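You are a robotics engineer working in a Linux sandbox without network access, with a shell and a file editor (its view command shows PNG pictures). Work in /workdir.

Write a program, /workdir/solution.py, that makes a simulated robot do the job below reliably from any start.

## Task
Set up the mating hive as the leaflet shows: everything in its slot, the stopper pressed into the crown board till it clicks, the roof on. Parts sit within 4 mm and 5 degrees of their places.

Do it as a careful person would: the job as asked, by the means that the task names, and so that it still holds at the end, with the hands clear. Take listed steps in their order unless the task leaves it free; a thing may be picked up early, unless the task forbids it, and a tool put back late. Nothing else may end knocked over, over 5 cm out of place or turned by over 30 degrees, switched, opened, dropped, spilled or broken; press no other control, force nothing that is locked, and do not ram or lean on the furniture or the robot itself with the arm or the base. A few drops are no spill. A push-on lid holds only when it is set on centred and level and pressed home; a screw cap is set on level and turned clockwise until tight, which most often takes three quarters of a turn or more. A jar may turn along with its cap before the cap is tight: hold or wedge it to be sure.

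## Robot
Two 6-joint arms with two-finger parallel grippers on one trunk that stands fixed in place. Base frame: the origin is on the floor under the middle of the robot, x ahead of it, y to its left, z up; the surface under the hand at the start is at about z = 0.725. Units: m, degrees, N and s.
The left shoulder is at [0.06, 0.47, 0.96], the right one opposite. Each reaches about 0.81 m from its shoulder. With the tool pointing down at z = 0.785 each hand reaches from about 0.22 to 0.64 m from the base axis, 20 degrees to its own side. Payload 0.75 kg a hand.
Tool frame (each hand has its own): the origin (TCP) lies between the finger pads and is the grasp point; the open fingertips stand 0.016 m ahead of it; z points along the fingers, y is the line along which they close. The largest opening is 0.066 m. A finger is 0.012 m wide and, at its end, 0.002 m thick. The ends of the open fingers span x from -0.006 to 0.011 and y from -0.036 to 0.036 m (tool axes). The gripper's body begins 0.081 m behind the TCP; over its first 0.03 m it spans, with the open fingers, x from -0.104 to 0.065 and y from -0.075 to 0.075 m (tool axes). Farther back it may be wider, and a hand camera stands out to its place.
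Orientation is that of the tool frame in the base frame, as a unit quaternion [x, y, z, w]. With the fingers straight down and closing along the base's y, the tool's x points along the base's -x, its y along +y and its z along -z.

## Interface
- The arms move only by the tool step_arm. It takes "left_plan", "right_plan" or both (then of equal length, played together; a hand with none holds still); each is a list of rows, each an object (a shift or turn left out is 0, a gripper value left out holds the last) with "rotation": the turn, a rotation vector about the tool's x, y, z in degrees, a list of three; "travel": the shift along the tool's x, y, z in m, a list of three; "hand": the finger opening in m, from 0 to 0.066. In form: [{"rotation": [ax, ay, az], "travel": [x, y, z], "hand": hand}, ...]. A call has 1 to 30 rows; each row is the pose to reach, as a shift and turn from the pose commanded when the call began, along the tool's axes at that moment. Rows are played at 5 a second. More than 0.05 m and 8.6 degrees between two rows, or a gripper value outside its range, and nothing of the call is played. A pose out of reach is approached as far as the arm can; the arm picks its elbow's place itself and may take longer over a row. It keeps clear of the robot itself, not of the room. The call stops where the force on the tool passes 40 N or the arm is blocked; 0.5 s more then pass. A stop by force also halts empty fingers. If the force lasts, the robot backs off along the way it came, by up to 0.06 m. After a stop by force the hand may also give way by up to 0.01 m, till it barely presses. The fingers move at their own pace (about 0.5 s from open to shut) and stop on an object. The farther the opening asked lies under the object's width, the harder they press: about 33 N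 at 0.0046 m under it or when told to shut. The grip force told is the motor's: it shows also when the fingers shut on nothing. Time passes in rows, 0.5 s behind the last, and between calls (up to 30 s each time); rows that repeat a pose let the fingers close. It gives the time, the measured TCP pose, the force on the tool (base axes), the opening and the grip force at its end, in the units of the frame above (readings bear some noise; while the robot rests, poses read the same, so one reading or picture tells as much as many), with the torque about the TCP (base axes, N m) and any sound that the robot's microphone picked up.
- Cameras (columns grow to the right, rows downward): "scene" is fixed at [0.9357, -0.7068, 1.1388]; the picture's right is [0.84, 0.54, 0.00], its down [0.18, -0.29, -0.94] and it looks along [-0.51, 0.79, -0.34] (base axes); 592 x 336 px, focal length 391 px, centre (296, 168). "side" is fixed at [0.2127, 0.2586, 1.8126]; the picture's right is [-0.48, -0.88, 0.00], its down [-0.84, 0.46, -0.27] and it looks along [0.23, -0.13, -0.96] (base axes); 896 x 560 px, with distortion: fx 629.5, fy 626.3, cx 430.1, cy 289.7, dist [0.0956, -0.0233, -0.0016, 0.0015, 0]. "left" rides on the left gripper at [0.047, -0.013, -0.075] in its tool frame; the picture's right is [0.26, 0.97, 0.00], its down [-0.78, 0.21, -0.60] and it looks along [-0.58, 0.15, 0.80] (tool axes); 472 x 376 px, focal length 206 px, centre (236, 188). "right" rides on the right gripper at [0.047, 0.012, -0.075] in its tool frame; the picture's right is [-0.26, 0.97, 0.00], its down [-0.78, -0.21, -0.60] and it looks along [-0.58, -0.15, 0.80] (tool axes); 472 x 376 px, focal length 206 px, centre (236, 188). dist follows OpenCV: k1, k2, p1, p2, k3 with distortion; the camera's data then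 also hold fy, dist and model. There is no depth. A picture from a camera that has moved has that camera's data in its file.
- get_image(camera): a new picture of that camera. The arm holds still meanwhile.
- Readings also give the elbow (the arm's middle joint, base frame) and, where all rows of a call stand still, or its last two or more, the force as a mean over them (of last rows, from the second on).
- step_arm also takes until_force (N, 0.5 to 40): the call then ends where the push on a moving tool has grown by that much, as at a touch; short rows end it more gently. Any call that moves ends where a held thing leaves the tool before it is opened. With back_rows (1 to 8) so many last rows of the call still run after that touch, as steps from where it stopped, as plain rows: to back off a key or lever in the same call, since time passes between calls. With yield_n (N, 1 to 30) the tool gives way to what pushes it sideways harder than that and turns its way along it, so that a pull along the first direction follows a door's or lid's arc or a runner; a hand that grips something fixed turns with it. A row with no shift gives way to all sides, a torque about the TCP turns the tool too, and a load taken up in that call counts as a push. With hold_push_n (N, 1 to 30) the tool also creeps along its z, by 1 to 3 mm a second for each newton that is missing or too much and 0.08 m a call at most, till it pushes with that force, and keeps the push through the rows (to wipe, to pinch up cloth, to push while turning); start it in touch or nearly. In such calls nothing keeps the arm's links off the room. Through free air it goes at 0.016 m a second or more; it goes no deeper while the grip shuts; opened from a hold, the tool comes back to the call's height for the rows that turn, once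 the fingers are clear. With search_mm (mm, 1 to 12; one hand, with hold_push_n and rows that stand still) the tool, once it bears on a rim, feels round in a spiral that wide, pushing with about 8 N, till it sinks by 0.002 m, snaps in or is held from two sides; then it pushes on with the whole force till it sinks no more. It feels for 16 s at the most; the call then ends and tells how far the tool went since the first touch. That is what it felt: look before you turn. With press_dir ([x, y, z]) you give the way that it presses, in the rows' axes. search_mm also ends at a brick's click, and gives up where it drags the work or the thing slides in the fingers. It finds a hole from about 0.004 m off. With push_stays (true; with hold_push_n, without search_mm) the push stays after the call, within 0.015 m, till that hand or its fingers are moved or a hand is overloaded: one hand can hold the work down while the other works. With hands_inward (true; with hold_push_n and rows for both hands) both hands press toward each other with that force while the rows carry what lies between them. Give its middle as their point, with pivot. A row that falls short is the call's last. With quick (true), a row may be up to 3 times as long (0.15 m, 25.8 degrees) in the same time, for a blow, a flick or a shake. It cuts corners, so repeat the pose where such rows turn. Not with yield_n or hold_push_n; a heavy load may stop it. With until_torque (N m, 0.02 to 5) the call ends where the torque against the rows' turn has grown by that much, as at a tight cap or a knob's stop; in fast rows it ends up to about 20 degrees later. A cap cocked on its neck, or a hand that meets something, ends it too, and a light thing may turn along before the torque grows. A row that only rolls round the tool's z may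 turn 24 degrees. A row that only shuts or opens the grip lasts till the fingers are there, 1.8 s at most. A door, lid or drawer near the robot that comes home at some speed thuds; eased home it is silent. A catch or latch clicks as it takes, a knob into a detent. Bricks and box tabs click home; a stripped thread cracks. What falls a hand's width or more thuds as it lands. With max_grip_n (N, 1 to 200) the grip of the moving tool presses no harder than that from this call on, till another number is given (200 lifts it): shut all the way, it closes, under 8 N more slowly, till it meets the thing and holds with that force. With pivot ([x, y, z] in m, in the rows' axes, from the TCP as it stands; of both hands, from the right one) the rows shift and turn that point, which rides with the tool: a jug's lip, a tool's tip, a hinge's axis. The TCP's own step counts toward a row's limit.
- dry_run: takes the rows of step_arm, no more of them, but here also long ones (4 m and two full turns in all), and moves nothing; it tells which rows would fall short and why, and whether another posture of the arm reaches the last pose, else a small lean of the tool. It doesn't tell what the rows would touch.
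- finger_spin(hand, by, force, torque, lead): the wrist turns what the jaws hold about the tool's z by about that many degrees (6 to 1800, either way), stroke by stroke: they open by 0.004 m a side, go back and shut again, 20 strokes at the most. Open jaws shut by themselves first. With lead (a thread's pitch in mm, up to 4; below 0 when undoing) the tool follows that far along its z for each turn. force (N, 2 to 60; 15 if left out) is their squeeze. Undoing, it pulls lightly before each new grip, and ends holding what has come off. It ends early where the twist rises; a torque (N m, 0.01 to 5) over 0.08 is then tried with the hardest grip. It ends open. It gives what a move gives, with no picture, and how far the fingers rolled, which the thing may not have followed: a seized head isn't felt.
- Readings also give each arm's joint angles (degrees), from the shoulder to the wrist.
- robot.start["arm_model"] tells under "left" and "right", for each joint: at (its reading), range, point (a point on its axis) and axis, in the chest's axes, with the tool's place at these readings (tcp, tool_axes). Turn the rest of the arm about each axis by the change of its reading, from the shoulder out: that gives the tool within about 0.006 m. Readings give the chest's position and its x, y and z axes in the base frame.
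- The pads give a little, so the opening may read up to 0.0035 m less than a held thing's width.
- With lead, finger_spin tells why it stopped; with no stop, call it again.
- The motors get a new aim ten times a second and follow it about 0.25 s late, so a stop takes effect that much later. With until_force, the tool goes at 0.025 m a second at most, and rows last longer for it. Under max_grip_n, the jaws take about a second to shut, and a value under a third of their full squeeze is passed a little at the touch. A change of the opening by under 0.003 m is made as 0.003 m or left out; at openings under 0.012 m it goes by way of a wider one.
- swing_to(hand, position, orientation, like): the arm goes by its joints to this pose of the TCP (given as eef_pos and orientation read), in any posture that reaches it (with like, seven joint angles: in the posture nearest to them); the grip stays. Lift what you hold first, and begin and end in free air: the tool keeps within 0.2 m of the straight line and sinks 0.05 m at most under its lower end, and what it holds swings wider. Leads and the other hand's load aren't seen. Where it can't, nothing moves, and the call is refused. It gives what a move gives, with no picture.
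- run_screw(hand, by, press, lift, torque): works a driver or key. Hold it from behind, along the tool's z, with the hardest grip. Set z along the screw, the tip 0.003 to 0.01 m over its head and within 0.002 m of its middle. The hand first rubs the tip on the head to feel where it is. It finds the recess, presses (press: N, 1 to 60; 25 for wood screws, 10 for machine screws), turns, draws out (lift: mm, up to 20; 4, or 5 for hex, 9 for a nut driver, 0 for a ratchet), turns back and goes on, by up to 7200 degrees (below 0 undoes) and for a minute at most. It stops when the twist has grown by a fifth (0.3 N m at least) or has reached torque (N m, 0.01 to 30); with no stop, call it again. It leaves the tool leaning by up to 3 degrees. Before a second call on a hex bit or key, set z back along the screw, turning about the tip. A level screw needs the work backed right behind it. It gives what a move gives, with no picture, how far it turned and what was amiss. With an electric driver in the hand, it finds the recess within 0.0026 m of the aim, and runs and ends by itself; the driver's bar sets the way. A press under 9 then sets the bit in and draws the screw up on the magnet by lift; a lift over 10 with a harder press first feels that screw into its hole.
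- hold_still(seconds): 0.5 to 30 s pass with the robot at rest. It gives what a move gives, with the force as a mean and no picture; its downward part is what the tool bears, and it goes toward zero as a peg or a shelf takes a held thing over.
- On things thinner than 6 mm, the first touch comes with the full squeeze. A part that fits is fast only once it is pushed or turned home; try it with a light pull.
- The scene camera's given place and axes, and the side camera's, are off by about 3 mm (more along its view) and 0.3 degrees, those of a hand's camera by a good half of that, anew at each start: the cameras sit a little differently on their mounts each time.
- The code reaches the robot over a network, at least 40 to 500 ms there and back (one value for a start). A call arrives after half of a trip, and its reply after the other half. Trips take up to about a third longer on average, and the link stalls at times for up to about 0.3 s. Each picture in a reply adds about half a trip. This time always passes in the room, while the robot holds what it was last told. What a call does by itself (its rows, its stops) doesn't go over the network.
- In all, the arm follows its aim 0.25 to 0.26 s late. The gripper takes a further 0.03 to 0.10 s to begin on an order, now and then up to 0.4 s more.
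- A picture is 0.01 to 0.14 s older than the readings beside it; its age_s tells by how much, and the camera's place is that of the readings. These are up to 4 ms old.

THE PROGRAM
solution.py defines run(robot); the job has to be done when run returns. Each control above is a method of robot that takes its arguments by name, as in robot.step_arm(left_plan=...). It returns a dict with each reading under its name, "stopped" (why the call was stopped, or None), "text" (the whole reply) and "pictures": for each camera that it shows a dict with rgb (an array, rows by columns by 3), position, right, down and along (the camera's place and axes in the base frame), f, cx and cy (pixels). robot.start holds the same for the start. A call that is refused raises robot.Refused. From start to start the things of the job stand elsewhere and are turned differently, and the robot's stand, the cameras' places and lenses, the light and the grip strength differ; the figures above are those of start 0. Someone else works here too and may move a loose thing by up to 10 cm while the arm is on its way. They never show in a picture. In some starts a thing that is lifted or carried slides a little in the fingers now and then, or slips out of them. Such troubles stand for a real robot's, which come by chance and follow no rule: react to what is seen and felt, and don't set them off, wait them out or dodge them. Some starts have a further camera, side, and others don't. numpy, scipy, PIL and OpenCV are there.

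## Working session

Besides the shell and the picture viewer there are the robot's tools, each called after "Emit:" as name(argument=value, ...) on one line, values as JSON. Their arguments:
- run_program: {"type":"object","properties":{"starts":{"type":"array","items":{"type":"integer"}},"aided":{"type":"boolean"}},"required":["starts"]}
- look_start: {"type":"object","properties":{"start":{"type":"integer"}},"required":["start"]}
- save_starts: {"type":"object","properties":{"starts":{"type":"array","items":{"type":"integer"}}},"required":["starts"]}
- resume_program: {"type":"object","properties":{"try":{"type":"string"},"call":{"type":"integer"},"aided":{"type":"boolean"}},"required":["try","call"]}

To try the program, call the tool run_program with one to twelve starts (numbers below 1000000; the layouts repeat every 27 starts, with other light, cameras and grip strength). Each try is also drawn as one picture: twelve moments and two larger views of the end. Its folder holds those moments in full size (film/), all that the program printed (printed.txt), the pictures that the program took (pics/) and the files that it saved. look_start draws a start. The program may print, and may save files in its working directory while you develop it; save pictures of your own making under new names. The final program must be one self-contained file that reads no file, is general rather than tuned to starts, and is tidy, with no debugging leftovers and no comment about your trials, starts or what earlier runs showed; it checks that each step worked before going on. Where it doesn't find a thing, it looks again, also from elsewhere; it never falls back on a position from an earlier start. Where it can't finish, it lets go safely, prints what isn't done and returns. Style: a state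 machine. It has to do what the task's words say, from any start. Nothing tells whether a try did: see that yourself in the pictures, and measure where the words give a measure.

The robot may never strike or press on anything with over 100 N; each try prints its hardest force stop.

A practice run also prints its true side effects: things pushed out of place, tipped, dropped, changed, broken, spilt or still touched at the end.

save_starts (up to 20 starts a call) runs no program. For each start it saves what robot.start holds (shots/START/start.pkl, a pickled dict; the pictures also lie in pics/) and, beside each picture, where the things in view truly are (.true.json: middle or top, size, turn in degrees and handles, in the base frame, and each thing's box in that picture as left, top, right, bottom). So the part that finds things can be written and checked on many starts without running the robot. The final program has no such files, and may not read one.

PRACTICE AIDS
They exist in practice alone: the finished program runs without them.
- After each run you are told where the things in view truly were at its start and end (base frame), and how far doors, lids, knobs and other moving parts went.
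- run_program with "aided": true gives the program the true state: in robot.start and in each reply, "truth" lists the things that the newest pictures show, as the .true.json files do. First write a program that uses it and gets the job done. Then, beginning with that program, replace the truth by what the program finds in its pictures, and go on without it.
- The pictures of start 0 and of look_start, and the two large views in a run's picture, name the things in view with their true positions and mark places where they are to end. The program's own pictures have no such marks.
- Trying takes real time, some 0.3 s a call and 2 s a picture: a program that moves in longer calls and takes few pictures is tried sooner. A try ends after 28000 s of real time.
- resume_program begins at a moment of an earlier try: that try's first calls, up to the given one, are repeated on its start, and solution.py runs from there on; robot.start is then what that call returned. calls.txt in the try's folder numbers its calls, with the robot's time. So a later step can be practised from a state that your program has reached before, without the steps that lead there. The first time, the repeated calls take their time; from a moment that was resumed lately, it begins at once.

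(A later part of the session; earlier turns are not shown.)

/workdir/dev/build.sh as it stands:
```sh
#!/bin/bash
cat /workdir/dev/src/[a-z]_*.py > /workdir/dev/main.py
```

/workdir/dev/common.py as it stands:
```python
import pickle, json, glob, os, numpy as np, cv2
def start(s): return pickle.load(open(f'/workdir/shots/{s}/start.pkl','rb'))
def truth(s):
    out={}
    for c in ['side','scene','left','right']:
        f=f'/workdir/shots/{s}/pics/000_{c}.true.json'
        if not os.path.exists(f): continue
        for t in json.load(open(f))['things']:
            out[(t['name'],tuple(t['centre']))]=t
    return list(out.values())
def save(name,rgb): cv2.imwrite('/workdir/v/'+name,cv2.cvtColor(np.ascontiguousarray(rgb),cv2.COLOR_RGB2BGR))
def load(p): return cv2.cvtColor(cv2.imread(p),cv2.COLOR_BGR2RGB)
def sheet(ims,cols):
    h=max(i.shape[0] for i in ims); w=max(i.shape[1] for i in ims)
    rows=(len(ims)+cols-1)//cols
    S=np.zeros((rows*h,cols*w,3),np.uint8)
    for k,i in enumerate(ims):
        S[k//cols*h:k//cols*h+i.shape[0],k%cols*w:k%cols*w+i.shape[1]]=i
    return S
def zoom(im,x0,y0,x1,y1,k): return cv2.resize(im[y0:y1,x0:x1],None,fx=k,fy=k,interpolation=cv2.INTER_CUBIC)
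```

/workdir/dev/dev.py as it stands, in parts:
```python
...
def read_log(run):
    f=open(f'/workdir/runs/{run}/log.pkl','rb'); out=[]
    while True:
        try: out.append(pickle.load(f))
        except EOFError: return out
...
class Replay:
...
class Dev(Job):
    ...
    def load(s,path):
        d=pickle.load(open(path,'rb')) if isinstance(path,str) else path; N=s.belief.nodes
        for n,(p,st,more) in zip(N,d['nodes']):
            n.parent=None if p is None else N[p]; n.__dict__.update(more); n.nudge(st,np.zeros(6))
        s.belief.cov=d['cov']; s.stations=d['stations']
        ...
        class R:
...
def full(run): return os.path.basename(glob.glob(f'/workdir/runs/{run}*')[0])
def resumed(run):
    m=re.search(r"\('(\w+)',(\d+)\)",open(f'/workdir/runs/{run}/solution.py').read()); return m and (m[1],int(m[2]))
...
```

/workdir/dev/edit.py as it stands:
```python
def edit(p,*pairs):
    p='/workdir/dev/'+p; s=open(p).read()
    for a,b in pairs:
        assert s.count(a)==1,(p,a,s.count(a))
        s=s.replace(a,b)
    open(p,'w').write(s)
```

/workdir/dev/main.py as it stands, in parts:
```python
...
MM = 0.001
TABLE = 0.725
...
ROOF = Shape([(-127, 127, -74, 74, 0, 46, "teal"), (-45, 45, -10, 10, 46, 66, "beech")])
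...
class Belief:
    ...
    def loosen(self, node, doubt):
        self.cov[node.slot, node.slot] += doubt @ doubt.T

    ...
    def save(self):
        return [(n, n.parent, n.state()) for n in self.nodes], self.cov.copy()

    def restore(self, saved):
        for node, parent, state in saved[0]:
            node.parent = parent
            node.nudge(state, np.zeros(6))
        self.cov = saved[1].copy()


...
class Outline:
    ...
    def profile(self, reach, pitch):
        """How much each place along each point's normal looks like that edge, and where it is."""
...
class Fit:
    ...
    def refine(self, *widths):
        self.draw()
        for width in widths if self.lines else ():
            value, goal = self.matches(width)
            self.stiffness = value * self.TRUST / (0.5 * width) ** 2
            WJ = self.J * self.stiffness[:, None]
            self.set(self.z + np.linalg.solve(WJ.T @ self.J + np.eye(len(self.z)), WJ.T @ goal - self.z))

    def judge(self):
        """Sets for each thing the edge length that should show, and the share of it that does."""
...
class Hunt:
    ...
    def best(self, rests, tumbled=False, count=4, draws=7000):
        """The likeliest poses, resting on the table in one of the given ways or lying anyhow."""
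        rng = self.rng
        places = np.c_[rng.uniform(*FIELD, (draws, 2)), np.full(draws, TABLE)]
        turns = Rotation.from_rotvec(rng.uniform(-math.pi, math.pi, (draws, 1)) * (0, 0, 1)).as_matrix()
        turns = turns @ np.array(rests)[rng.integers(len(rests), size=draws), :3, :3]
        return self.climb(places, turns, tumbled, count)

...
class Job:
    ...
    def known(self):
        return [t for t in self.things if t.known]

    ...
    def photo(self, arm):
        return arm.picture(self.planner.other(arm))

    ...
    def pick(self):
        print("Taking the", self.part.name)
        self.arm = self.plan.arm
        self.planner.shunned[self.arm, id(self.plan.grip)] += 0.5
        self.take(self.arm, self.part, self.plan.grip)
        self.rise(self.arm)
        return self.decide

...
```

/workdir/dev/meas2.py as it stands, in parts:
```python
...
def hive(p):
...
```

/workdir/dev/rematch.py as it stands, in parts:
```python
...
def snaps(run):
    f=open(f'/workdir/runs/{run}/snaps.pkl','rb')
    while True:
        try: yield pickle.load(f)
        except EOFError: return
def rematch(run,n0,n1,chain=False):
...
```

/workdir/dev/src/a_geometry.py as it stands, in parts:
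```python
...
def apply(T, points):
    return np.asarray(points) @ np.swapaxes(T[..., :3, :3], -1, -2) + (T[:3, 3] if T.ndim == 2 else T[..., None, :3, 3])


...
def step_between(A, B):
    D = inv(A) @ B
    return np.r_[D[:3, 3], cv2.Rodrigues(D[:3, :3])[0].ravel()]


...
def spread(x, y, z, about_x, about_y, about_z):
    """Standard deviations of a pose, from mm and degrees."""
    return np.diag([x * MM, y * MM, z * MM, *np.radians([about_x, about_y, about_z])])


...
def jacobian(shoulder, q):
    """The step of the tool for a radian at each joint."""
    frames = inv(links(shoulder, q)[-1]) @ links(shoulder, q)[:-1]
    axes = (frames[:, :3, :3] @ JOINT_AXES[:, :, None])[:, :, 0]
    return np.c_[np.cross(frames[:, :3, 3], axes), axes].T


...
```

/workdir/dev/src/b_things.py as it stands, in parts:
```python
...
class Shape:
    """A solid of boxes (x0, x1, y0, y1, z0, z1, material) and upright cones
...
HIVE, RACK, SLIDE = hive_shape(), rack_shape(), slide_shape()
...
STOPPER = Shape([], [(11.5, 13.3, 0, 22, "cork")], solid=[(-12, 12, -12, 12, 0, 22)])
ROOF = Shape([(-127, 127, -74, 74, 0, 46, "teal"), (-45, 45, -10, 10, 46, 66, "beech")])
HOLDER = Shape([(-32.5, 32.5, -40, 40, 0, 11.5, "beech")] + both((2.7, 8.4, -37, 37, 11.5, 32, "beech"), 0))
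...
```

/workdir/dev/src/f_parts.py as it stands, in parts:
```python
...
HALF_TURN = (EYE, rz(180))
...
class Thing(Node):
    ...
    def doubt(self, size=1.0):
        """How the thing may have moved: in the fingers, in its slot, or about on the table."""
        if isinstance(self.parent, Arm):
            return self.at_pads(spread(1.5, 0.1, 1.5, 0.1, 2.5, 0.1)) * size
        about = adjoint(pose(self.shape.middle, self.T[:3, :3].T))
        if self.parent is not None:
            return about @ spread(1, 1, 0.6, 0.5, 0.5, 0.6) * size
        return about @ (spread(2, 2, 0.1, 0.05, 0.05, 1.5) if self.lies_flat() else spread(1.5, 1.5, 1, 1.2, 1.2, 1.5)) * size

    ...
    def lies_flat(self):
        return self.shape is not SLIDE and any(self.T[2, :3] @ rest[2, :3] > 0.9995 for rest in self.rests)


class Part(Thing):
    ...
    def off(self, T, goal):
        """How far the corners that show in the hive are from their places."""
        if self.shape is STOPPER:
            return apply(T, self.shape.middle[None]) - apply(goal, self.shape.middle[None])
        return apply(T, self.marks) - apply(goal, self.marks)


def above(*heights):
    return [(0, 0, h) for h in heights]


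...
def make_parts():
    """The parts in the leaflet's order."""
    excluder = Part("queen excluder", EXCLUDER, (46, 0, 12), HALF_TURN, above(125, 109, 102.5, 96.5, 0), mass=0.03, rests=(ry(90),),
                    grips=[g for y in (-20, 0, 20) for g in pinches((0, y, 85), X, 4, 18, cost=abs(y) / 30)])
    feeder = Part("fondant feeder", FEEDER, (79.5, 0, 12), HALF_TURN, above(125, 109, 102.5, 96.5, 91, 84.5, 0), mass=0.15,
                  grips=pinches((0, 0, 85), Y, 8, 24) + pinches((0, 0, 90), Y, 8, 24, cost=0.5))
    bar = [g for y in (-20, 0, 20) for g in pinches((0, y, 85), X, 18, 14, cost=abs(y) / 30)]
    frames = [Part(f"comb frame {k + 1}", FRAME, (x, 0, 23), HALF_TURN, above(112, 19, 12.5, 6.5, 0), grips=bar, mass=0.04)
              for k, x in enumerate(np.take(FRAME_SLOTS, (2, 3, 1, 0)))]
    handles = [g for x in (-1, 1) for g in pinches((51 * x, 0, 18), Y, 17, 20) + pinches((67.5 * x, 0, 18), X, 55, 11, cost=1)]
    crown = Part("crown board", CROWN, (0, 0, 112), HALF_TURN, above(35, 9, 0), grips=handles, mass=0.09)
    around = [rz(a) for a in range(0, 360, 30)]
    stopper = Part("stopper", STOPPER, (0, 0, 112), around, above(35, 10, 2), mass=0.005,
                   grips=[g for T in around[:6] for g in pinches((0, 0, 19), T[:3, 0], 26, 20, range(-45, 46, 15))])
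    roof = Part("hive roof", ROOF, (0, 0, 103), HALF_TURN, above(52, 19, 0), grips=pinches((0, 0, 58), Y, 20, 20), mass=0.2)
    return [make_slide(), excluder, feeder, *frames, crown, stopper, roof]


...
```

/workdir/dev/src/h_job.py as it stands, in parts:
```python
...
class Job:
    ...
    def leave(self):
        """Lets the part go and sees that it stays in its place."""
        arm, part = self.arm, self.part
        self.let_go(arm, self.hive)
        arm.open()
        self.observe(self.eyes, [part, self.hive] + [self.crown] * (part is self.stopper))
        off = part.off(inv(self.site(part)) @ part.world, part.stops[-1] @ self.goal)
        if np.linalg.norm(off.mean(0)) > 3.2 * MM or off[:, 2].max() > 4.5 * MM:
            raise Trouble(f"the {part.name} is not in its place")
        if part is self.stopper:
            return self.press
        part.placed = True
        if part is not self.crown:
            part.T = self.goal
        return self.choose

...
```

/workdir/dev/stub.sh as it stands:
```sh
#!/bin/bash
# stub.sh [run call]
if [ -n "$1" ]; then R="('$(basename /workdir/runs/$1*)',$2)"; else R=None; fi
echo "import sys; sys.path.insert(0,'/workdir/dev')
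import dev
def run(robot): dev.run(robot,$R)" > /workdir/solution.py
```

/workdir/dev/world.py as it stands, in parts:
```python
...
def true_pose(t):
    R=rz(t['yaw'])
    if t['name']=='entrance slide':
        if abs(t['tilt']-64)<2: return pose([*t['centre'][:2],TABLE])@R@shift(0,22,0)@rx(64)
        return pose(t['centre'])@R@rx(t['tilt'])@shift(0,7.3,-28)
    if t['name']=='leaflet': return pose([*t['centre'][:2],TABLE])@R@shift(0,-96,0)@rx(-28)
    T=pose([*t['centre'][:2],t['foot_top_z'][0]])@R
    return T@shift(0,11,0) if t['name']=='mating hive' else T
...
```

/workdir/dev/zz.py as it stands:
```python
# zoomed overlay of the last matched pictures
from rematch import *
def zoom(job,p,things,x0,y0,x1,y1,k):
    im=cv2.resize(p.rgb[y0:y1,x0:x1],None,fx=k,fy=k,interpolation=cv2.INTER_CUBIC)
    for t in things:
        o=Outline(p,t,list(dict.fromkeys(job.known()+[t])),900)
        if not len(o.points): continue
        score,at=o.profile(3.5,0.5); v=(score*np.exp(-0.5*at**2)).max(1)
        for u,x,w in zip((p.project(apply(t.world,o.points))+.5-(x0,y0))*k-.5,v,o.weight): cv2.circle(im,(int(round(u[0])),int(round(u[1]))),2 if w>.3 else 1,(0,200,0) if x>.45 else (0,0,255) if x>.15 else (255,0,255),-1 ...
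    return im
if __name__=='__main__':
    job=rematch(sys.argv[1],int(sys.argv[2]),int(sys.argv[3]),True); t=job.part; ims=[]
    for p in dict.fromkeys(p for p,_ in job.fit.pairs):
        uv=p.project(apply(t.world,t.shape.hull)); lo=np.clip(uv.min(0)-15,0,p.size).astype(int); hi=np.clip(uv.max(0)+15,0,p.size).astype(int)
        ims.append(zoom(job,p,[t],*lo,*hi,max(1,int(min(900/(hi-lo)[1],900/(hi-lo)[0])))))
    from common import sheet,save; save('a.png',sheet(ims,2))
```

```bash
cd /workdir/dev; cat rematch.py; python3 zz.py 022 661 661
```

```text
# rematch.py RUN n0 n1 [chain]: runs the recorded matches again with the present code
from dev import *
def snaps(run):
    f=open(f'/workdir/runs/{run}/snaps.pkl','rb')
    while True:
        try: yield pickle.load(f)
        except EOFError: return
def rematch(run,n0,n1,chain=False):
    name=full(run); r=Replay(name); R=resumed(name); calls=[x for x in r.L[1:] if not isinstance(x[2],str)]; base=R[1] if R else 0
    os.system('rm -rf /tmp/rp'); os.makedirs('/tmp/rp'); os.chdir('/tmp/rp'); job=Dev(r); job.snap=lambda *a:None; last=None
    for S in snaps(name):
        if not n0<=S['n']<=n1: continue
        N=job.belief.nodes
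        if last is None or not chain or [x[0] for x in S['nodes']]!=[x[0] for x in last['nodes']]:
            job.load(S)
            for t in job.things:
                if last and isinstance(t.parent,Arm) and t.grips: job.belief.reset(t,t.at_pads(spread(2, 0.4, 2, 0.8, 3.5, 0.6)))
        else:
            for k in range(last['n'],S['n']):
                if calls[k-base][0]!='get_image':
                    for a in job.arms: a.sense(calls[k-base][2])
            for t in (job.things[k] for k in S['things']):
                if isinstance(t.parent,Arm): job.belief.loosen(t,t.doubt(0.3))
                if t is job.hive: job.belief.loosen(t,t.doubt(0.2))
        last=S; pics=[]; job.part=None if S['part'] is None else job.things[S['part']]
        for n in S['pics']:
            _,a,rep=calls[n-1-base]; r.n=n; r.truth=rep.get('truth') or r.truth; arm=job.arms[a['camera']=='right']
            arm.call=lambda *x,**k:rep; pics.append(job.photo(arm))
        job.match(pics,[job.things[k] for k in S['things']])
    return job
if __name__=='__main__': rematch(sys.argv[1],int(sys.argv[2]),int(sys.argv[3]),len(sys.argv)>4)
 661     0s match lr roof 0.74/495 hive 0.63/72 | off [ 0.2 -3.7 -2.7] [-0.  -0.5  0.6]  0.5s roof[-3.  2. -3.] y+1 t0/0 hive[-2. -0.  1.] y+0 t0/0
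```

View /workdir/v/a.png

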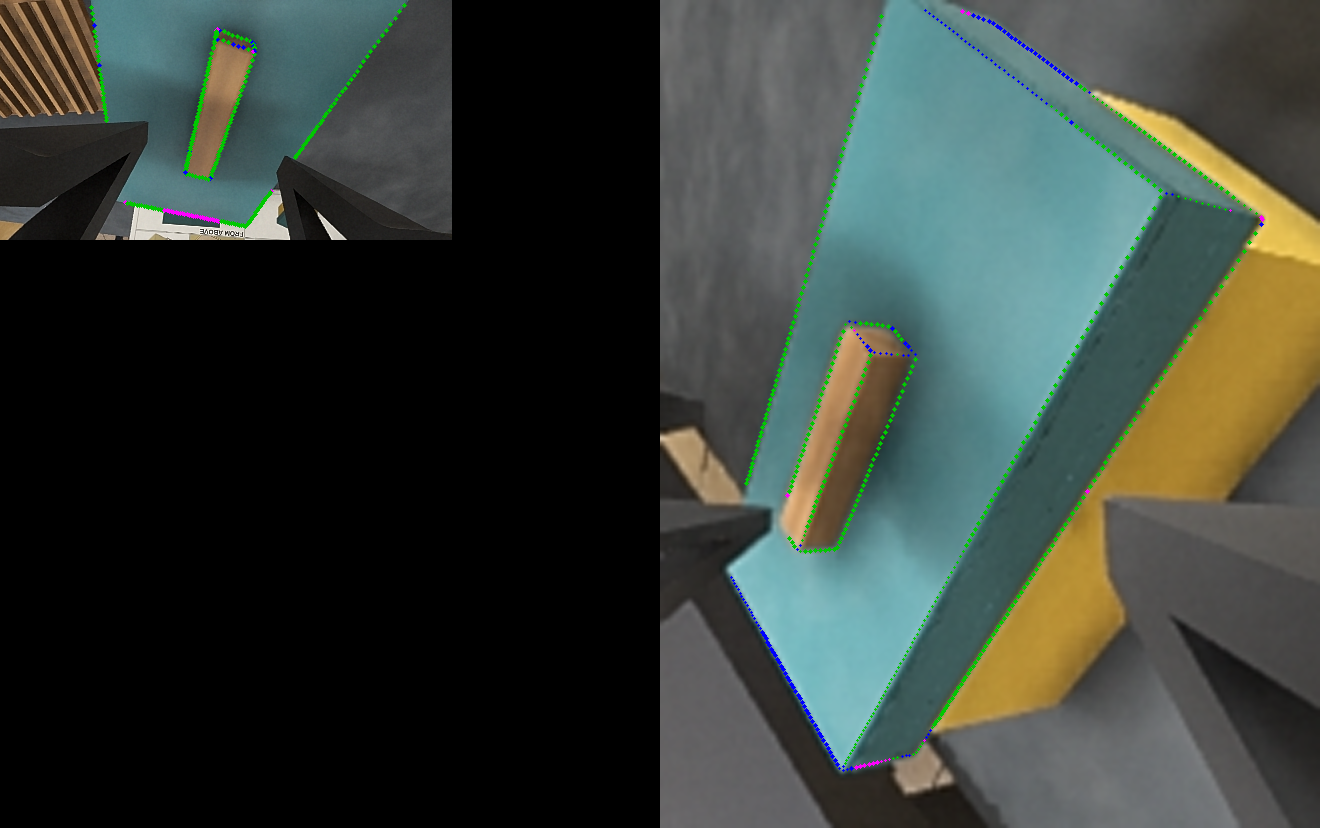

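```bash
cd /workdir/dev; cat > cal.py <<'E'
# signed edge residuals (mm, outward +) per model edge at the fitted pose
from rematch import *
import collections,io,contextlib
def residuals(job,thing,acc):
    for o in job.fit.lines:
        if o.thing is not thing: continue
        score,at=o.profile(3.5,0.5); near=score*np.exp(-0.5*(at/1.5)**2); k=near.argmax(1); r=np.arange(len(k)); v=near[r,k]; d=at[r,k]
        J=o.jacobian()[:,:3]
        for p,j,dd,vv in zip(o.points,J,d,v):
            if vv>.3: acc.append((p,j,dd))
def run(dims,run='022',ns=(605,608,614,621,629,645,654,661,664,667,676,683,698,701,704,714,720,729,736)):
    a,b,h,c,d,e=dims
    S=Shape([(-a,a,-b,b,0,h,'teal'),(-c,c,-d,d,h,e,'beech')]); main.ROOF.__dict__.update(S.__dict__)
    out=[];m=0
    for n in ns:
        with contextlib.redirect_stdout(io.StringIO()): job=rematch(run,n,n)
        m+=job.fit.share[job.roof]
        if job.hive in job.fit.things:
            T={u['name']:true_pose(u) for u in job.robot.truth if u['name'] in('hive roof','mating hive')}
            out.append((n,job.fit.share[job.roof]))
    return m/len(ns)
if __name__=='__main__':
    L=read_log(full('022')); 
    ims=[L[n-563][2]['pictures'] for n in (660,661,701)]
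    ims=[list(p.values())[0]['rgb'] for p in ims]
    from common import save,sheet
    z=lambda im,x0,y0,x1,y1,k:cv2.resize(im[y0:y1,x0:x1],None,fx=k,fy=k,interpolation=cv2.INTER_CUBIC)
    save('a.png',sheet([z(ims[0],140,0,320,240,4),z(ims[1],130,0,310,240,4)],2))
E
python3 cal.py; cat world.py | head -40
```

```text
import sys; sys.path.insert(0,'/workdir/dev')
from main import *
from common import truth, start, save, sheet
import time
np.set_printoptions(precision=2,suppress=True,linewidth=200)
NAMES={'mating hive':HIVE,'fondant feeder':FEEDER,'comb frame':FRAME,'queen excluder':EXCLUDER,'crown board':CROWN,'hive roof':ROOF,'stopper':STOPPER,'slide holder':HOLDER,'frame holder':RACK,'entrance slide':SLIDE,'leaflet':LEAFLET}
def true_pose(t):
    R=rz(t['yaw'])
    if t['name']=='entrance slide':
        if abs(t['tilt']-64)<2: return pose([*t['centre'][:2],TABLE])@R@shift(0,22,0)@rx(64)
        return pose(t['centre'])@R@rx(t['tilt'])@shift(0,7.3,-28)
    if t['name']=='leaflet': return pose([*t['centre'][:2],TABLE])@R@shift(0,-96,0)@rx(-28)
    T=pose([*t['centre'][:2],t['foot_top_z'][0]])@R
    return T@shift(0,11,0) if t['name']=='mating hive' else T
class FakeRobot:
    def __init__(s,k): s.start=start(k)
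def layout(k):
    tr={}
    for kk in (k+27,k):
        if kk<40:
            for t in truth(kk):
                if t['name'] in NAMES and not any(np.linalg.norm(np.subtract(t['centre'],u['centre']))<.015 for u in tr.get(t['name'],[])): tr.setdefault(t['name'],[]).append(t)
    return tr
def true_world(k):
    B=Belief(); r=FakeRobot(k); arms=[Arm(s,r,B,None) for s in('left','right')]
    hive=make_hive(); parts=make_parts(); things=[hive,*parts,Thing('frame holder',RACK),Thing('slide holder',HOLDER),Thing('leaflet',LEAFLET)]
    tr=layout(k)
    for t in things:
        n=t.name if not t.name.startswith('comb') else 'comb frame'
        if tr.get(n): t.T=true_pose(tr[n].pop(0)); t.known=True
    return Planner(arms,hive,things,np.random.default_rng(0)),parts
def topmap(P,extra=(),k=430):
    im=np.full((int(.75*k),int(1.3*k),3),60,np.uint8)
    def px(p): return np.stack([(.65-p[...,1])*k,(.85-p[...,0])*k],-1).astype(np.int32)
    col={'mating':(230,200,60),'entran':(255,60,60),'queen ':(60,200,90),'fondan':(240,240,240),'comb f':(250,230,180),'crown ':(200,160,110),'stoppe':(255,160,60),'hive r':(60,150,160),'frame ':(130,90,60),'slide ':(170,120,80),'leafle':(200,200,200)}
    for t in sorted([t for t in P.things if t.known],key=lambda t:t.centre()[2]):
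        for c in t.boxes().corners(): cv2.fillConvexPoly(im,cv2.convexHull(px(c)),col[t.name[:6]])
    for B in extra:
        for c in B.corners(): cv2.polylines(im,[cv2.convexHull(px(c))],True,(255,0,255),1)
    for a in P.arms: cv2.circle(im,tuple(map(int,px(a.shoulder))),int(.58*k),(100,100,255),1)
```

View /workdir/v/a.png

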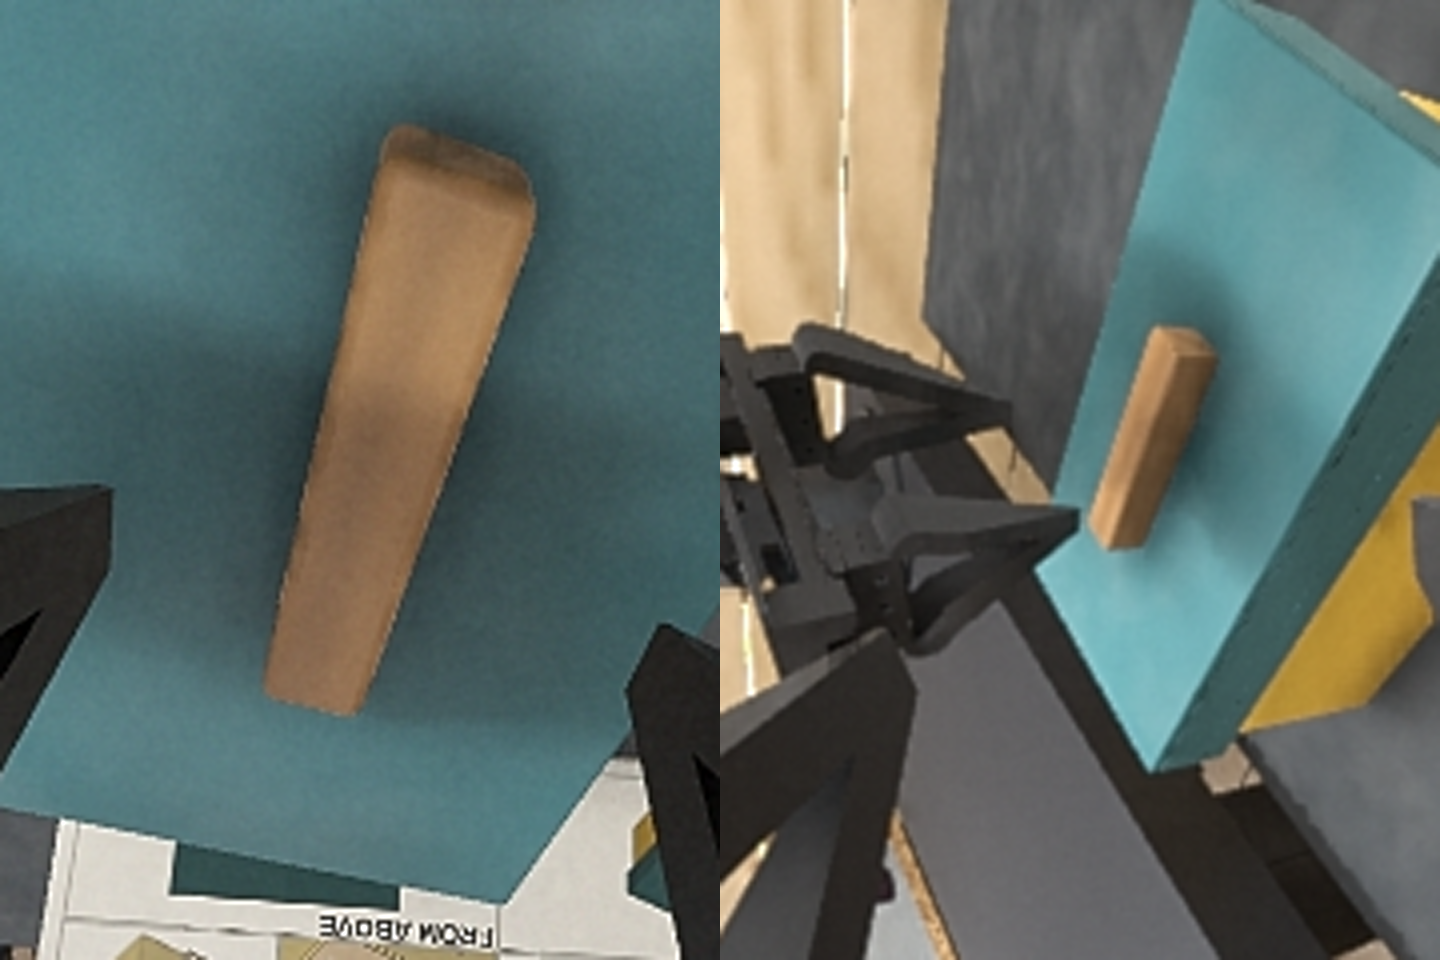

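```bash
cd /workdir/dev; cat > cal.py <<'E'
from rematch import *
import io,contextlib
def cases(run,ns):
    name=full(run); r=Replay(name); R=resumed(name); calls=[x for x in r.L[1:] if not isinstance(x[2],str)]; base=R[1] if R else 0
    out=[]
    for S in snaps(name):
        if S['n'] not in ns: continue
        job=Job(r); Dev.load(job,S); pics=[]
        for n in S['pics']:
            _,a,rep=calls[n-1-base]; arm=job.arms[a['camera']=='right']; arm.call=lambda *x,rep=rep,**k:rep; pics.append(job.photo(arm))
        out.append((job,pics,[job.things[k] for k in S['things']],rep.get('truth'),job.belief.save(),S['n']))
    return out
def evaluate(C,pick,verbose=False):
    sh=[];err=[]
    for job,pics,things,truth,saved,n in C:
        job.belief.restore(saved); t=pick(job); job.belief.loosen(t,spread(3,3,3,1,1,1))
        for a in job.arms: job.belief.loosen(a,np.eye(6)*math.radians(.15))
        f=Fit(job.belief,pics,things,job.known(),tries=1); f.refine(1,.8,.8); f.judge(); sh.append(f.share[t])
        T={u['name']:true_pose(u) for u in truth if u['name'] in(t.name,'mating hive')}
        if job.hive in things and len(T)==2:
            e=(inv(job.hive.world)@t.world-inv(T['mating hive'])@T[t.name])[:3,3]*1000; err.append(e)
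            if verbose: print(n,len(pics),e,'%.2f'%sh[-1])
    return np.mean(sh),np.mean(err,0),np.std(err,0)
if __name__=='__main__':
    C=cases('022',(605,608,614,621,629,645,654,661,664,676,683,698,701,704,714,720,729,736))
    def go(d,v=False):
        a,b,z,h,c,w,e=d
        main.ROOF.__dict__.update(Shape([(-a,a,-b,b,z,h,'teal'),(-c,c,-w,w,h,e,'beech')]).__dict__); return evaluate(C,lambda j:j.roof,v)
    d=np.array([127,74,0,46,45,10,66.]); best=go(d,True); print(d,best)
    for rep in range(2):
      for k in (5,6,4,3,1,2):
        for s in (-.5,.5):
            while True:
                e=d.copy(); e[k]+=s; r=go(e)
                if r[0]>best[0]+.001: d,best=e,r; print(d,best,flush=True)
                else: break
    go(d,True)
E
time python3 cal.py
```

```text
621 2 [ 0.89 -1.88 -0.82] 0.70
629 2 [ 0.93 -2.35 -2.31] 0.70
645 2 [ 0.08 -2.14 -0.76] 0.69
654 2 [ 0.8  -2.87 -3.73] 0.69
661 2 [ 0.23 -2.67 -3.6 ] 0.74
664 1 [-1.37 -2.25 -3.93] 0.69
676 2 [ 0.14 -4.23 -1.2 ] 0.72
683 2 [-0.13 -4.17 -1.83] 0.70
698 2 [ 0.02 -3.89 -4.51] 0.70
701 1 [ 1.66 -3.9  -6.37] 0.75
704 1 [ 0.13 -4.38 -4.44] 0.77
714 2 [ 0.65 -3.07 -1.3 ] 0.71
720 2 [ 1.09 -3.42 -2.32] 0.70
729 2 [ 1.2  -2.11 -1.56] 0.69
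736 2 [ 0.23 -2.61 -3.08] 0.74
[127.  74.   0.  46.  45.  10.  66.] (np.float64(0.7160277270653372), array([ 0.44, -3.06, -2.78]), array([0.7 , 0.84, 1.57]))
621 2 [ 0.89 -1.88 -0.82] 0.70
629 2 [ 0.93 -2.35 -2.31] 0.70
645 2 [ 0.08 -2.14 -0.76] 0.69
654 2 [ 0.8  -2.87 -3.73] 0.69
661 2 [ 0.23 -2.67 -3.6 ] 0.74
664 1 [-1.37 -2.25 -3.93] 0.69
676 2 [ 0.14 -4.23 -1.2 ] 0.72
683 2 [-0.13 -4.17 -1.83] 0.70
698 2 [ 0.02 -3.89 -4.51] 0.70
701 1 [ 1.66 -3.9  -6.37] 0.75
704 1 [ 0.13 -4.38 -4.44] 0.77
714 2 [ 0.65 -3.07 -1.3 ] 0.71
720 2 [ 1.09 -3.42 -2.32] 0.70
729 2 [ 1.2  -2.11 -1.56] 0.69
736 2 [ 0.23 -2.61 -3.08] 0.74
real	2m7.302s
user	2m1.433s
sys	0m0.805s
```

```bash
cd /workdir/dev; cat > cal2.py <<'E'
from cal import *
C=cases('022',(621,629,645,654,661,664,676,683,698,701,704,714,720,729,736))
def go(d,v=False):
    a,b,z,h,c,w,e=d
    main.ROOF.__dict__.update(Shape([(-a,a,-b,b,z,h,'teal'),(-c,c,-w,w,h,e,'beech')]).__dict__); print(d,*evaluate(C,lambda j:j.roof,v))
go((127,74,0,46,45,10,66))
go((126.5,73.5,.3,45.7,44.5,9.6,65.5))
go((126,73,.5,45.5,44.3,9.4,65.3))
go((126,73,.5,45.5,44.5,9.7,65))
go((125.5,72.5,.5,45.5,44.3,9.5,64.8))
for job,*_ in C: print(step_between(EYE,job.hive.T)[2],np.degrees(job.hive.T[2,:2]),[a.error for a in job.arms])
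E
time python3 cal2.py
```

```text
(127, 74, 0, 46, 45, 10, 66) 0.7131993418928066 [ 0.44 -3.06 -2.78] [0.7  0.84 1.57]
(126.5, 73.5, 0.3, 45.7, 44.5, 9.6, 65.5) 0.7102543025725669 [-0.12 -1.89 -1.59] [0.9  1.13 1.61]
(126, 73, 0.5, 45.5, 44.3, 9.4, 65.3) 0.7058794758834386 [-0.61 -1.04 -0.75] [1.23 1.52 1.56]
(126, 73, 0.5, 45.5, 44.5, 9.7, 65) 0.714103743793471 [-0.66 -0.91 -0.62] [1.2  1.57 1.62]
(125.5, 72.5, 0.5, 45.5, 44.3, 9.5, 64.8) 0.7056617961493205 [-1.02 -0.32 -0.06] [1.53 1.87 1.53]
0.7254110167927708 [-0.25 -0.2 ] [array([ 1.17,  0.11, -0.5 , -2.43,  1.35,  3.67]), array([ 0.82, -0.57,  0.49, -1.62, -0.55, -4.01])]
0.7256259141277148 [-0.2  -0.23] [array([ 1.15,  0.05, -0.41, -2.42,  1.25,  3.62]), array([ 0.72, -0.36,  0.36, -1.52, -0.32, -4.34])]
0.725667204164457 [-0.3  -0.22] [array([ 1.16,  0.04, -0.26, -2.5 ,  1.22,  3.54]), array([ 0.81, -0.3 ,  0.37, -1.49, -0.33, -4.28])]
0.7258224863747306 [-0.25 -0.26] [array([ 1.13, -0.06, -0.22, -2.61,  1.3 ,  3.55]), array([ 0.78, -0.21,  0.42, -1.34, -0.2 , -4.44])]
0.7255662163157691 [-0.4  -0.22] [array([ 1.18, -0.07,  0.1 , -2.57,  0.55,  3.58]), array([ 0.78, -0.31,  0.38, -1.73, -0.38, -4.33])]
0.725748185351544 [-0.29 -0.24] [array([ 1.19, -0.19,  0.22, -2.9 ,  1.54,  3.54]), array([ 0.48, -0.25,  0.45, -1.43, -0.09, -4.48])]
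0.7257402928017411 [-0.49 -0.58] [array([ 0.97, -0.16, -0.04, -2.79,  1.45,  3.26]), array([ 0.63, -0.36,  0.37, -1.45, -0.21, -4.39])]
0.725836709018734 [-0.35 -0.65] [array([ 0.99,  0.02, -0.33, -2.67,  1.45,  3.45]), array([ 0.54, -0.34,  0.38, -1.4 , -0.29, -4.41])]
0.7256690416141176 [-0.46 -0.48] [array([ 0.95,  0.17, -0.1 , -2.86,  0.77,  3.27]), array([ 0.47, -0.32,  0.49, -1.75, -0.29, -4.36])]
0.725860180107625 [-0.41 -0.6 ] [array([ 1.21,  0.04,  0.02, -2.67,  1.34,  3.42]), array([ 0.16, -0.14,  0.48, -1.35, -0.16, -4.56])]
0.7258542980689665 [-0.42 -0.59] [array([ 1.18,  0.02, -0.15, -2.7 ,  1.4 ,  3.43]), array([ 0.13, -0.14,  0.47, -1.36, -0.15, -4.55])]
0.7257373715430051 [-0.37 -0.7 ] [array([ 1.15,  0.02, -0.53, -2.39,  1.41,  3.42]), array([ 0.84, -0.44,  0.41, -1.54, -0.44, -4.19])]
0.7259798439102602 [-0.15 -0.91] [array([ 1.2 ,  0.19, -0.85, -2.45,  1.64,  3.56]), array([ 0.63, -0.23,  0.38, -1.31, -0.28, -4.5 ])]
0.7260114587489758 [-0.15 -0.91] [array([ 1.21,  0.11, -0.89, -2.53,  1.64,  3.57]), array([ 0.58, -0.2 ,  0.39, -1.22, -0.24, -4.58])]
0.7255325676047716 [-0.61 -0.55] [array([ 1.29,  0.29, -0.63, -2.46,  0.45,  3.68]), array([ 0.54, -0.47,  0.34, -1.91, -0.45, -4.26])]
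real	0m29.762s
user	0m26.738s
sys	0m0.363s
```

```bash
cd /workdir/dev; python3 - <<'E'
from edit import edit
edit('src/b_things.py',('ROOF = Shape([(-127, 127, -74, 74, 0, 46, "teal"), (-45, 45, -10, 10, 46, 66, "beech")])',
'ROOF = Shape([(-126.3, 126.3, -73.3, 73.3, 0, 45.6, "teal"), (-44.5, 44.5, -9.7, 9.7, 45.6, 65.2, "beech")])'))
edit('src/f_parts.py',("(0, 0, 103), HALF_TURN, above(52, 19, 0)","(0, 0, 104), HALF_TURN, above(51, 19, 0)"),
("spread(2, 2, 0.1, 0.05, 0.05, 1.5) if self.lies_flat() else spread(1.5, 1.5, 1, 1.2, 1.2, 1.5)","spread(2, 2, 0, 0, 0, 1.5) if self.lies_flat() else spread(1.5, 1.5, 1, 1.2, 1.2, 1.5)"),
("""        return self.shape is not SLIDE and any(self.T[2, :3] @ rest[2, :3] > 0.9995 for rest in self.rests)
""","""        level = any(self.T[2, :3] @ rest[2, :3] > 0.9999 for rest in self.rests)
        return level and self.shape is not SLIDE and abs(apply(self.T, self.shape.hull)[:, 2].min() - TABLE) < 0.3 * MM
"""))
edit('src/h_job.py',("np.linalg.norm(off.mean(0)) > 3.2 * MM or off[:, 2].max() > 4.5 * MM","np.linalg.norm(off.mean(0)[:2]) > 4 * MM or off[:, 2].max() > 4.5 * MM"))
E
./build.sh; ./stub.sh
```

```text
(no output)
```

Emit:
run_program(starts=[6,8,20], aided=true)

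```text
start 6: the program ran to its end; ended at 7050 s after 3268 calls; force stops 1, the hardest at 40 N; side effects: mh slide is still touched; picture: runs/023_start6/film.png
truly, at the start (base frame, m): mating hive middle [0.354, 0.055, 0.784], turned 28.0 degrees; fondant feeder middle [0.248, -0.155, 0.773], turned -87.0 degrees; comb frame middle [0.477, -0.127, 0.781], turned -93.0 degrees; comb frame middle [0.475, -0.171, 0.781], turned -93.0 degrees; comb frame middle [0.473, -0.215, 0.781], turned -93.0 degrees; comb frame middle [0.471, -0.259, 0.781], turned -93.0 degrees; queen excluder middle [0.469, -0.299, 0.786], turned -93.0 degrees; entrance slide middle [0.268, -0.355, 0.73], turned 151.0 degrees; crown board middle [0.524, 0.316, 0.736], turned -90.0 degrees; hive roof middle [0.308, 0.359, 0.758], turned -80.0 degrees; stopper middle [0.524, -0.397, 0.736], turned 123.0 degrees; slide holder middle [0.31, -0.25, 0.741], turned 0.0 degrees; frame holder middle [0.473, -0.21, 0.738], turned -93.0 degrees
truly, at the end (base frame, m): mating hive middle [0.35, 0.058, 0.784], turned 28.0 degrees; fondant feeder middle [0.248, -0.155, 0.773], turned -87.0 degrees; comb frame middle [0.477, -0.127, 0.781], turned -93.0 degrees; comb frame middle [0.475, -0.171, 0.781], turned -93.0 degrees; comb frame middle [0.473, -0.215, 0.781], turned -93.0 degrees; comb frame middle [0.471, -0.259, 0.781], turned -93.0 degrees; queen excluder middle [0.469, -0.299, 0.786], turned -93.0 degrees; entrance slide middle [0.337, -0.507, 0.74], turned -24.0 degrees; crown board middle [0.524, 0.316, 0.736], turned -90.0 degrees; hive roof middle [0.308, 0.359, 0.758], turned -80.0 degrees; stopper middle [0.524, -0.397, 0.736], turned 123.0 degrees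; slide holder middle [0.31, -0.25, 0.741], turned 0.0 degrees; frame holder middle [0.473, -0.21, 0.738], turned -93.0 degrees; leaflet middle [0.724, 0.049, 0.858], turned -93.0 degrees
entrance slide tilt 14 q [  4.  21. 137. -34.  26. 121.] w 50.0
   [3236] stops so far: 4, the hardest at 40 N
   [3237] stops so far: 4, the hardest at 40 N
3238  6990s match r slide 0.32/118  0.1s slide[15. -1.  1.] y-0 t64/64
   [3239] stops so far: 4, the hardest at 40 N
3240  6993s match r slide 0.51/168  0.1s slide[15. -1.  1.] y-0 t64/64
   [3241] stops so far: 4, the hardest at 40 N
   [3242] stops so far: 4, the hardest at 40 N
3242  6997s    lower True [-0.3 -0.1  0.7] miss 0.4 F [-1.3 -0.5  1.9]
   [3243] stops so far: 4, the hardest at 40 N
3243  6999s    width 48.8
   [3244] stops so far: 4, the hardest at 40 N
   [3245] stops so far: 4, the hardest at 40 N
3246  7002s match r slide 0.60/167  0.1s slide[14. -1. -0.] y+0 t65/64
Laying it where it is easier to take
   [3247] stops so far: 4, the hardest at 40 N
   [3248] stops so far: 4, the hardest at 40 N
   [3249] stops so far: 4, the hardest at 40 N
   [3250] stops so far: 4, the hardest at 40 N
   [3251] stops so far: 4, the hardest at 40 N
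   [3252] stops so far: 4, the hardest at 40 N
   [3253] stops so far: 4, the hardest at 40 N
   [3254] stops so far: 4, the hardest at 40 N
3255  7022s match r slide 0.34/144  0.1s slide[14.  1.  1.] y+0 t64/64
Taking the entrance slide
3255  7022s take right entrance slide tilt 22 q [-11.  29. 122.  26.  44.  33.] w 50.0
   [3256] stops so far: 4, the hardest at 40 N
3257  7028s match r slide 0.52/105 stoppe 0.83/53  0.2s slide[14.  0.  1.] y-0 t63/64 stoppe[15. -1.  0.] y-52 t0/0
   [3258] stops so far: 4, the hardest at 40 N
3259  7030s match r slide 0.60/167  0.1s slide[14. -0.  1.] y-0 t63/64
   [3260] stops so far: 4, the hardest at 40 N
   [3261] stops so far: 4, the hardest at 40 N
   [3262] stops so far: 4, the hardest at 40 N
3262  7036s    lower True [ 0.3 -0.2  0.6] miss 0.4 F [0.1 0.2 2.4]
   [3263] stops so far: 4, the hardest at 40 N
3263  7037s    width 48.8
   [3264] stops so far: 4, the hardest at 40 N
   [3265] stops so far: 4, the hardest at 40 N
3266  7041s match r slide 0.74/151  0.1s slide[14. -1.  1.] y-0 t63/64
Laying it where it is easier to take
   [3267] stops so far: 4, the hardest at 40 N
   [3268] stops so far: 4, the hardest at 40 N | stopped in row 6 (right hand): the held thing left the tool; the commanded pose is now the measured one
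Trouble: the right arm was stopped: stopped in row 6 (right hand): the held thing left the tool; the commanded pose is now the measured one
3268  7050s END placed [] troubles 8 real 3962s

start 8: the program ran to its end; ended at 1284 s after 539 calls; force stops 1, the hardest at 47 N; side effects: mh frame2 on the floor; picture: runs/023_start8/film.png
truly, at the start (base frame, m): mating hive middle [0.374, 0.144, 0.784], turned -161.0 degrees; fondant feeder middle [0.265, -0.043, 0.773], turned -74.0 degrees; comb frame middle [0.435, -0.038, 0.781], turned -94.0 degrees; comb frame middle [0.432, -0.082, 0.781], turned -94.0 degrees; comb frame middle [0.429, -0.126, 0.781], turned -94.0 degrees; comb frame middle [0.426, -0.17, 0.781], turned -94.0 degrees; queen excluder middle [0.424, -0.21, 0.786], turned -94.0 degrees; entrance slide middle [0.258, -0.318, 0.73], turned -104.0 degrees; crown board middle [0.459, 0.429, 0.736], turned 82.0 degrees; hive roof middle [0.281, 0.457, 0.758], turned -84.0 degrees; stopper middle [0.421, -0.33, 0.736], turned 58.0 degrees; frame holder middle [0.43, -0.121, 0.738], turned -94.0 degrees; slide holder middle [0.31, -0.15, 0.741], turned 0.0 degrees
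truly, at the end (base frame, m): mating hive middle [0.377, 0.142, 0.784], turned -161.0 degrees; fondant feeder middle [0.304, 0.106, 0.785], turned -161.0 degrees; comb frame middle [0.395, 0.136, 0.793], turned -161.0 degrees; comb frame middle [0.361, 0.126, 0.793], turned 19.0 degrees; comb frame middle [0.327, -0.59, 0.009], turned -88.0 degrees; comb frame middle [0.426, -0.17, 0.781], turned -94.0 degrees; queen excluder middle [0.336, 0.117, 0.786], turned -161.0 degrees; entrance slide middle [0.392, 0.218, 0.765], turned -161.0 degrees; crown board middle [0.459, 0.429, 0.736], turned 82.0 degrees; hive roof middle [0.281, 0.457, 0.758], turned -84.0 degrees; stopper middle [0.421, -0.33, 0.736], turned 58.0 degrees; slide holder middle [0.31, -0.15, 0.741], turned 0.0 degrees
er 0.54/8 holder 0.73/60 stoppe 0.72/23 exclud 0.25/4 fr1 0.67/12 fr2 0.68/11 fr4 0.73/97  0.8s hive[-1. -1. -0.] y-1 t0/0 roof[ 3. -2. -0.] y-1 t0/0
   [517] stops so far: 1, the hardest at 47 N
 518  1221s match r hive 0.65/134 roof 0.23/3 leafle 0.90/54 holder 0.74/178 board 0.59/7 feeder 0.40/7 holder 0.38/4 stoppe 0.33/8 exclud 0.05/2 fr1 0.75/19 fr2 0.80/34 fr4 0.70/114  0.7s hive[ 1. -1. -0.] y-1 t0/0 roof[ 5. -4. -0.] y+0 t0/0
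   [519] stops so far: 1, the hardest at 47 N
 520  1229s match r hive 0.81/17 holder 0.74/218 holder 0.75/81 stoppe 0.56/24 fr4 0.52/26  0.4s hive[ 1. -2. -0.] y-0 t0/0 roof[ 4. -4. -0.] y+0 t0/0
   [521] stops so far: 1, the hardest at 47 N
 521  1233s spot comb frame 3 8 False  [ 0.38 -0.51  0.77] 2.1s 
   [522] stops so far: 1, the hardest at 47 N
 523  1239s match l hive 0.66/449 roof 0.62/30 leafle 0.66/95 holder 0.67/198 board 0.67/118 feeder 0.74/146 slide 0.60/32 exclud 0.57/52 fr1 0.45/63 fr2 0.63/83 fr4 0.54/85  0.8s hive[ 2. -5. -0.] y-0 t0/0 roof[ 4. -5. -0.] y-0 t0/0
   [524] stops so far: 1, the hardest at 47 N
 525  1245s match l hive 0.79/32 leafle 0.45/282 holder 0.67/247 fr4 0.63/42  0.3s hive[ 4. -5. -0.] y+0 t0/0 roof[ 5. -5. -0.] y-0 t0/0
   [526] stops so far: 1, the hardest at 47 N
 527  1250s match l roof 0.35/26 leafle 0.77/42 board 0.80/147  0.3s hive[ 4. -6. -0.] y+0 t0/0 roof[ 7. -1. -0.] y-0 t0/0
   [528] stops so far: 1, the hardest at 47 N
 529  1254s match l roof 0.58/174 board 0.73/133  0.2s hive[ 3. -6. -0.] y+0 t0/0 roof[ 5. -1. -0.] y-0 t0/0
   [530] stops so far: 1, the hardest at 47 N
   [531] stops so far: 1, the hardest at 47 N
 532  1264s match r hive 0.76/148 leafle 0.73/69 holder 0.67/283 board 0.69/9 holder 0.78/100 stoppe 0.66/44 exclud 0.09/2 fr1 0.81/45 fr2 0.55/26 fr4 0.70/97  0.7s hive[ 2. -1. -0.] y-0 t0/0 roof[ 5. -1. -0.] y-0 t0/0
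   [533] stops so far: 1, the hardest at 47 N
 534  1269s match r hive 0.68/74 leafle 0.52/96 holder 0.60/20  0.3s hive[ 1. -5. -0.] y-1 t0/0 roof[ 5. -1. -0.] y-0 t0/0
   [535] stops so far: 1, the hardest at 47 N
 536  1274s match r   0.1s hive[ 1. -5. -0.] y-1 t0/0 roof[ 5. -1. -0.] y-0 t0/0
   [537] stops so far: 1, the hardest at 47 N
 538  1279s match r   0.1s hive[ 1. -5. -0.] y-1 t0/0 roof[ 5. -1. -0.] y-0 t0/0
   [539] stops so far: 1, the hardest at 47 N
 539  1284s spot comb frame 3 8 False  [ 0.38 -0.51  0.77] 1.6s 
Trouble: not found: comb frame 3
 539  1284s END placed ['slide', 'exclud', 'feeder', 'fr1', 'fr2'] troubles 8 real 807s

start 20: the program ran to its end; ended at 1001 s after 507 calls; force stops 0; side effects: none; picture: runs/023_start20/film.png
truly, at the start (base frame, m): mating hive middle [0.401, 0.111, 0.784], turned -88.0 degrees; fondant feeder middle [0.28, -0.083, 0.773], turned 108.0 degrees; comb frame middle [0.481, -0.134, 0.781], turned -92.0 degrees; comb frame middle [0.479, -0.178, 0.781], turned -92.0 degrees; comb frame middle [0.478, -0.222, 0.781], turned -92.0 degrees; comb frame middle [0.476, -0.266, 0.781], turned -92.0 degrees; queen excluder middle [0.474, -0.306, 0.786], turned -92.0 degrees; entrance slide middle [0.266, -0.303, 0.73], turned 43.0 degrees; crown board middle [0.559, 0.479, 0.736], turned 5.0 degrees; hive roof middle [0.316, 0.405, 0.758], turned -90.0 degrees; stopper middle [0.393, -0.431, 0.736], turned 89.0 degrees; slide holder middle [0.31, -0.2, 0.741], turned 0.0 degrees; frame holder middle [0.478, -0.218, 0.738], turned -92.0 degrees; leaflet middle [0.73, 0.069, 0.858], turned -77.0 degrees
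truly, at the end (base frame, m): mating hive middle [0.392, 0.122, 0.784], turned -86.0 degrees; fondant feeder middle [0.409, 0.044, 0.785], turned 94.0 degrees; comb frame middle [0.403, 0.137, 0.793], turned -86.0 degrees; comb frame middle [0.484, -0.141, 0.76], turned 86.0 degrees; comb frame middle [0.478, -0.222, 0.781], turned -92.0 degrees; comb frame middle [0.476, -0.266, 0.781], turned -92.0 degrees; queen excluder middle [0.407, 0.077, 0.786], turned -86.0 degrees; entrance slide middle [0.322, 0.156, 0.765], turned -86.0 degrees; crown board middle [0.559, 0.479, 0.736], turned 5.0 degrees; hive roof middle [0.316, 0.405, 0.758], turned -90.0 degrees; stopper middle [0.393, -0.431, 0.736], turned 89.0 degrees; slide holder middle [0.31, -0.2, 0.741], turned 0.0 degrees; frame holder middle [0.478, -0.218, 0.738], turned -92.0 degrees
0.62/15 holder 0.74/28 fr3 0.68/175 fr4 0.80/158  0.5s hive[-2. -1.  0.] y+0 t0/0 roof[ 4. -3. -0.] y-0 t0/0
 489   952s spot comb frame 2 4 False  [ 0.49 -0.19  0.81] 1.6s 
   [490] stops so far: 2
 491   958s match l hive 0.52/305 roof 0.45/52 leafle 0.56/178 holder 0.32/91 board 0.66/158 feeder 0.54/66 exclud 0.35/82 fr1 0.49/69  0.7s hive[-4.  2.  0.] y+0 t0/0 roof[-5.  2. -0.] y+0 t0/0
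   [492] stops so far: 2
 493   962s match l hive 0.68/234 roof 0.52/149 leafle 0.58/79 holder 0.30/31 board 0.78/165 feeder 0.45/14 holder 0.72/33 slide 0.61/12 stoppe 0.73/23 exclud 0.37/8 fr1 0.38/100 fr3 0.56/47 fr4 0.32/21  0.9s hive[-1.  3.  0.] y-0 t0/0 roof[ 0.  4. -0.] y-0 t0/0
   [494] stops so far: 2
 495   966s match l hive 0.62/192 roof 0.55/159 leafle 0.81/72 holder 0.33/56 board 0.78/187 feeder 0.47/19 holder 0.66/22 stoppe 0.55/6 exclud 0.30/8 fr1 0.38/101 fr3 0.61/61 fr4 0.09/9  0.8s hive[1. 2. 0.] y-0 t0/0 roof[ 2.  3. -0.] y-0 t0/0
   [496] stops so far: 2
 497   973s match l hive 0.69/358 roof 0.53/141 leafle 0.56/122 board 0.75/98 feeder 0.57/48 slide 0.62/25 fr1 0.39/36 LOST ['queen excluder'] 1.2s hive[2. 2. 0.] y-0 t0/0 roof[ 4.  3. -0.] y-0 t0/0
 497   973s spot mating hive 1 True 0.67/364 [0.39 0.12 0.78] 1.3s hive[2. 3. 0.] y-0 t0/0
   [498] stops so far: 2
   [499] stops so far: 2
 500   982s match r hive 0.74/128 leafle 0.63/117 holder 0.40/211 feeder 0.63/51 stoppe 0.69/45 exclud 0.35/15 fr1 0.62/21 fr3 0.91/63 fr4 0.80/60  0.6s hive[-1. -1.  0.] y-1 t0/0 roof[ 4.  2. -0.] y-0 t0/0
   [501] stops so far: 2
 502   987s match r hive 0.63/109 roof 0.74/59 leafle 0.61/83 holder 0.66/149 board 0.63/30 feeder 0.42/6 holder 0.73/63 slide 0.59/15 stoppe 0.79/21 exclud 0.41/5 fr1 0.83/43 fr3 0.42/83 fr4 0.70/100  0.8s hive[0. 1. 0.] y-0 t0/0 roof[ 2.  0. -0.] y-0 t0/0
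   [503] stops so far: 2
 504   991s match r hive 0.64/105 roof 0.65/14 leafle 0.91/56 holder 0.60/181 board 0.56/28 feeder 0.53/10 stoppe 0.62/28 exclud 0.57/6 fr1 0.86/50 fr3 0.41/91 fr4 0.63/110  0.7s hive[ 0. -0.  0.] y+0 t0/0 roof[ 0. -1. -0.] y+0 t0/0
   [505] stops so far: 2
 506   998s match r hive 0.86/46 holder 0.50/146 holder 0.77/92 stoppe 0.72/24 fr3 0.61/23 fr4 0.88/114  0.4s hive[ 1. -0.  0.] y-0 t0/0 roof[ 0. -1. -0.] y+0 t0/0
   [507] stops so far: 2
 507  1001s spot comb frame 2 8 True 0.83/368 [ 0.49 -0.14  0.76] 2.1s fr2[ 2. -0.  0.] y+23 t89/90
Trouble: no way to take the comb frame 2
 507  1001s END placed ['slide', 'exclud', 'feeder', 'fr1'] troubles 8 real 681s
```

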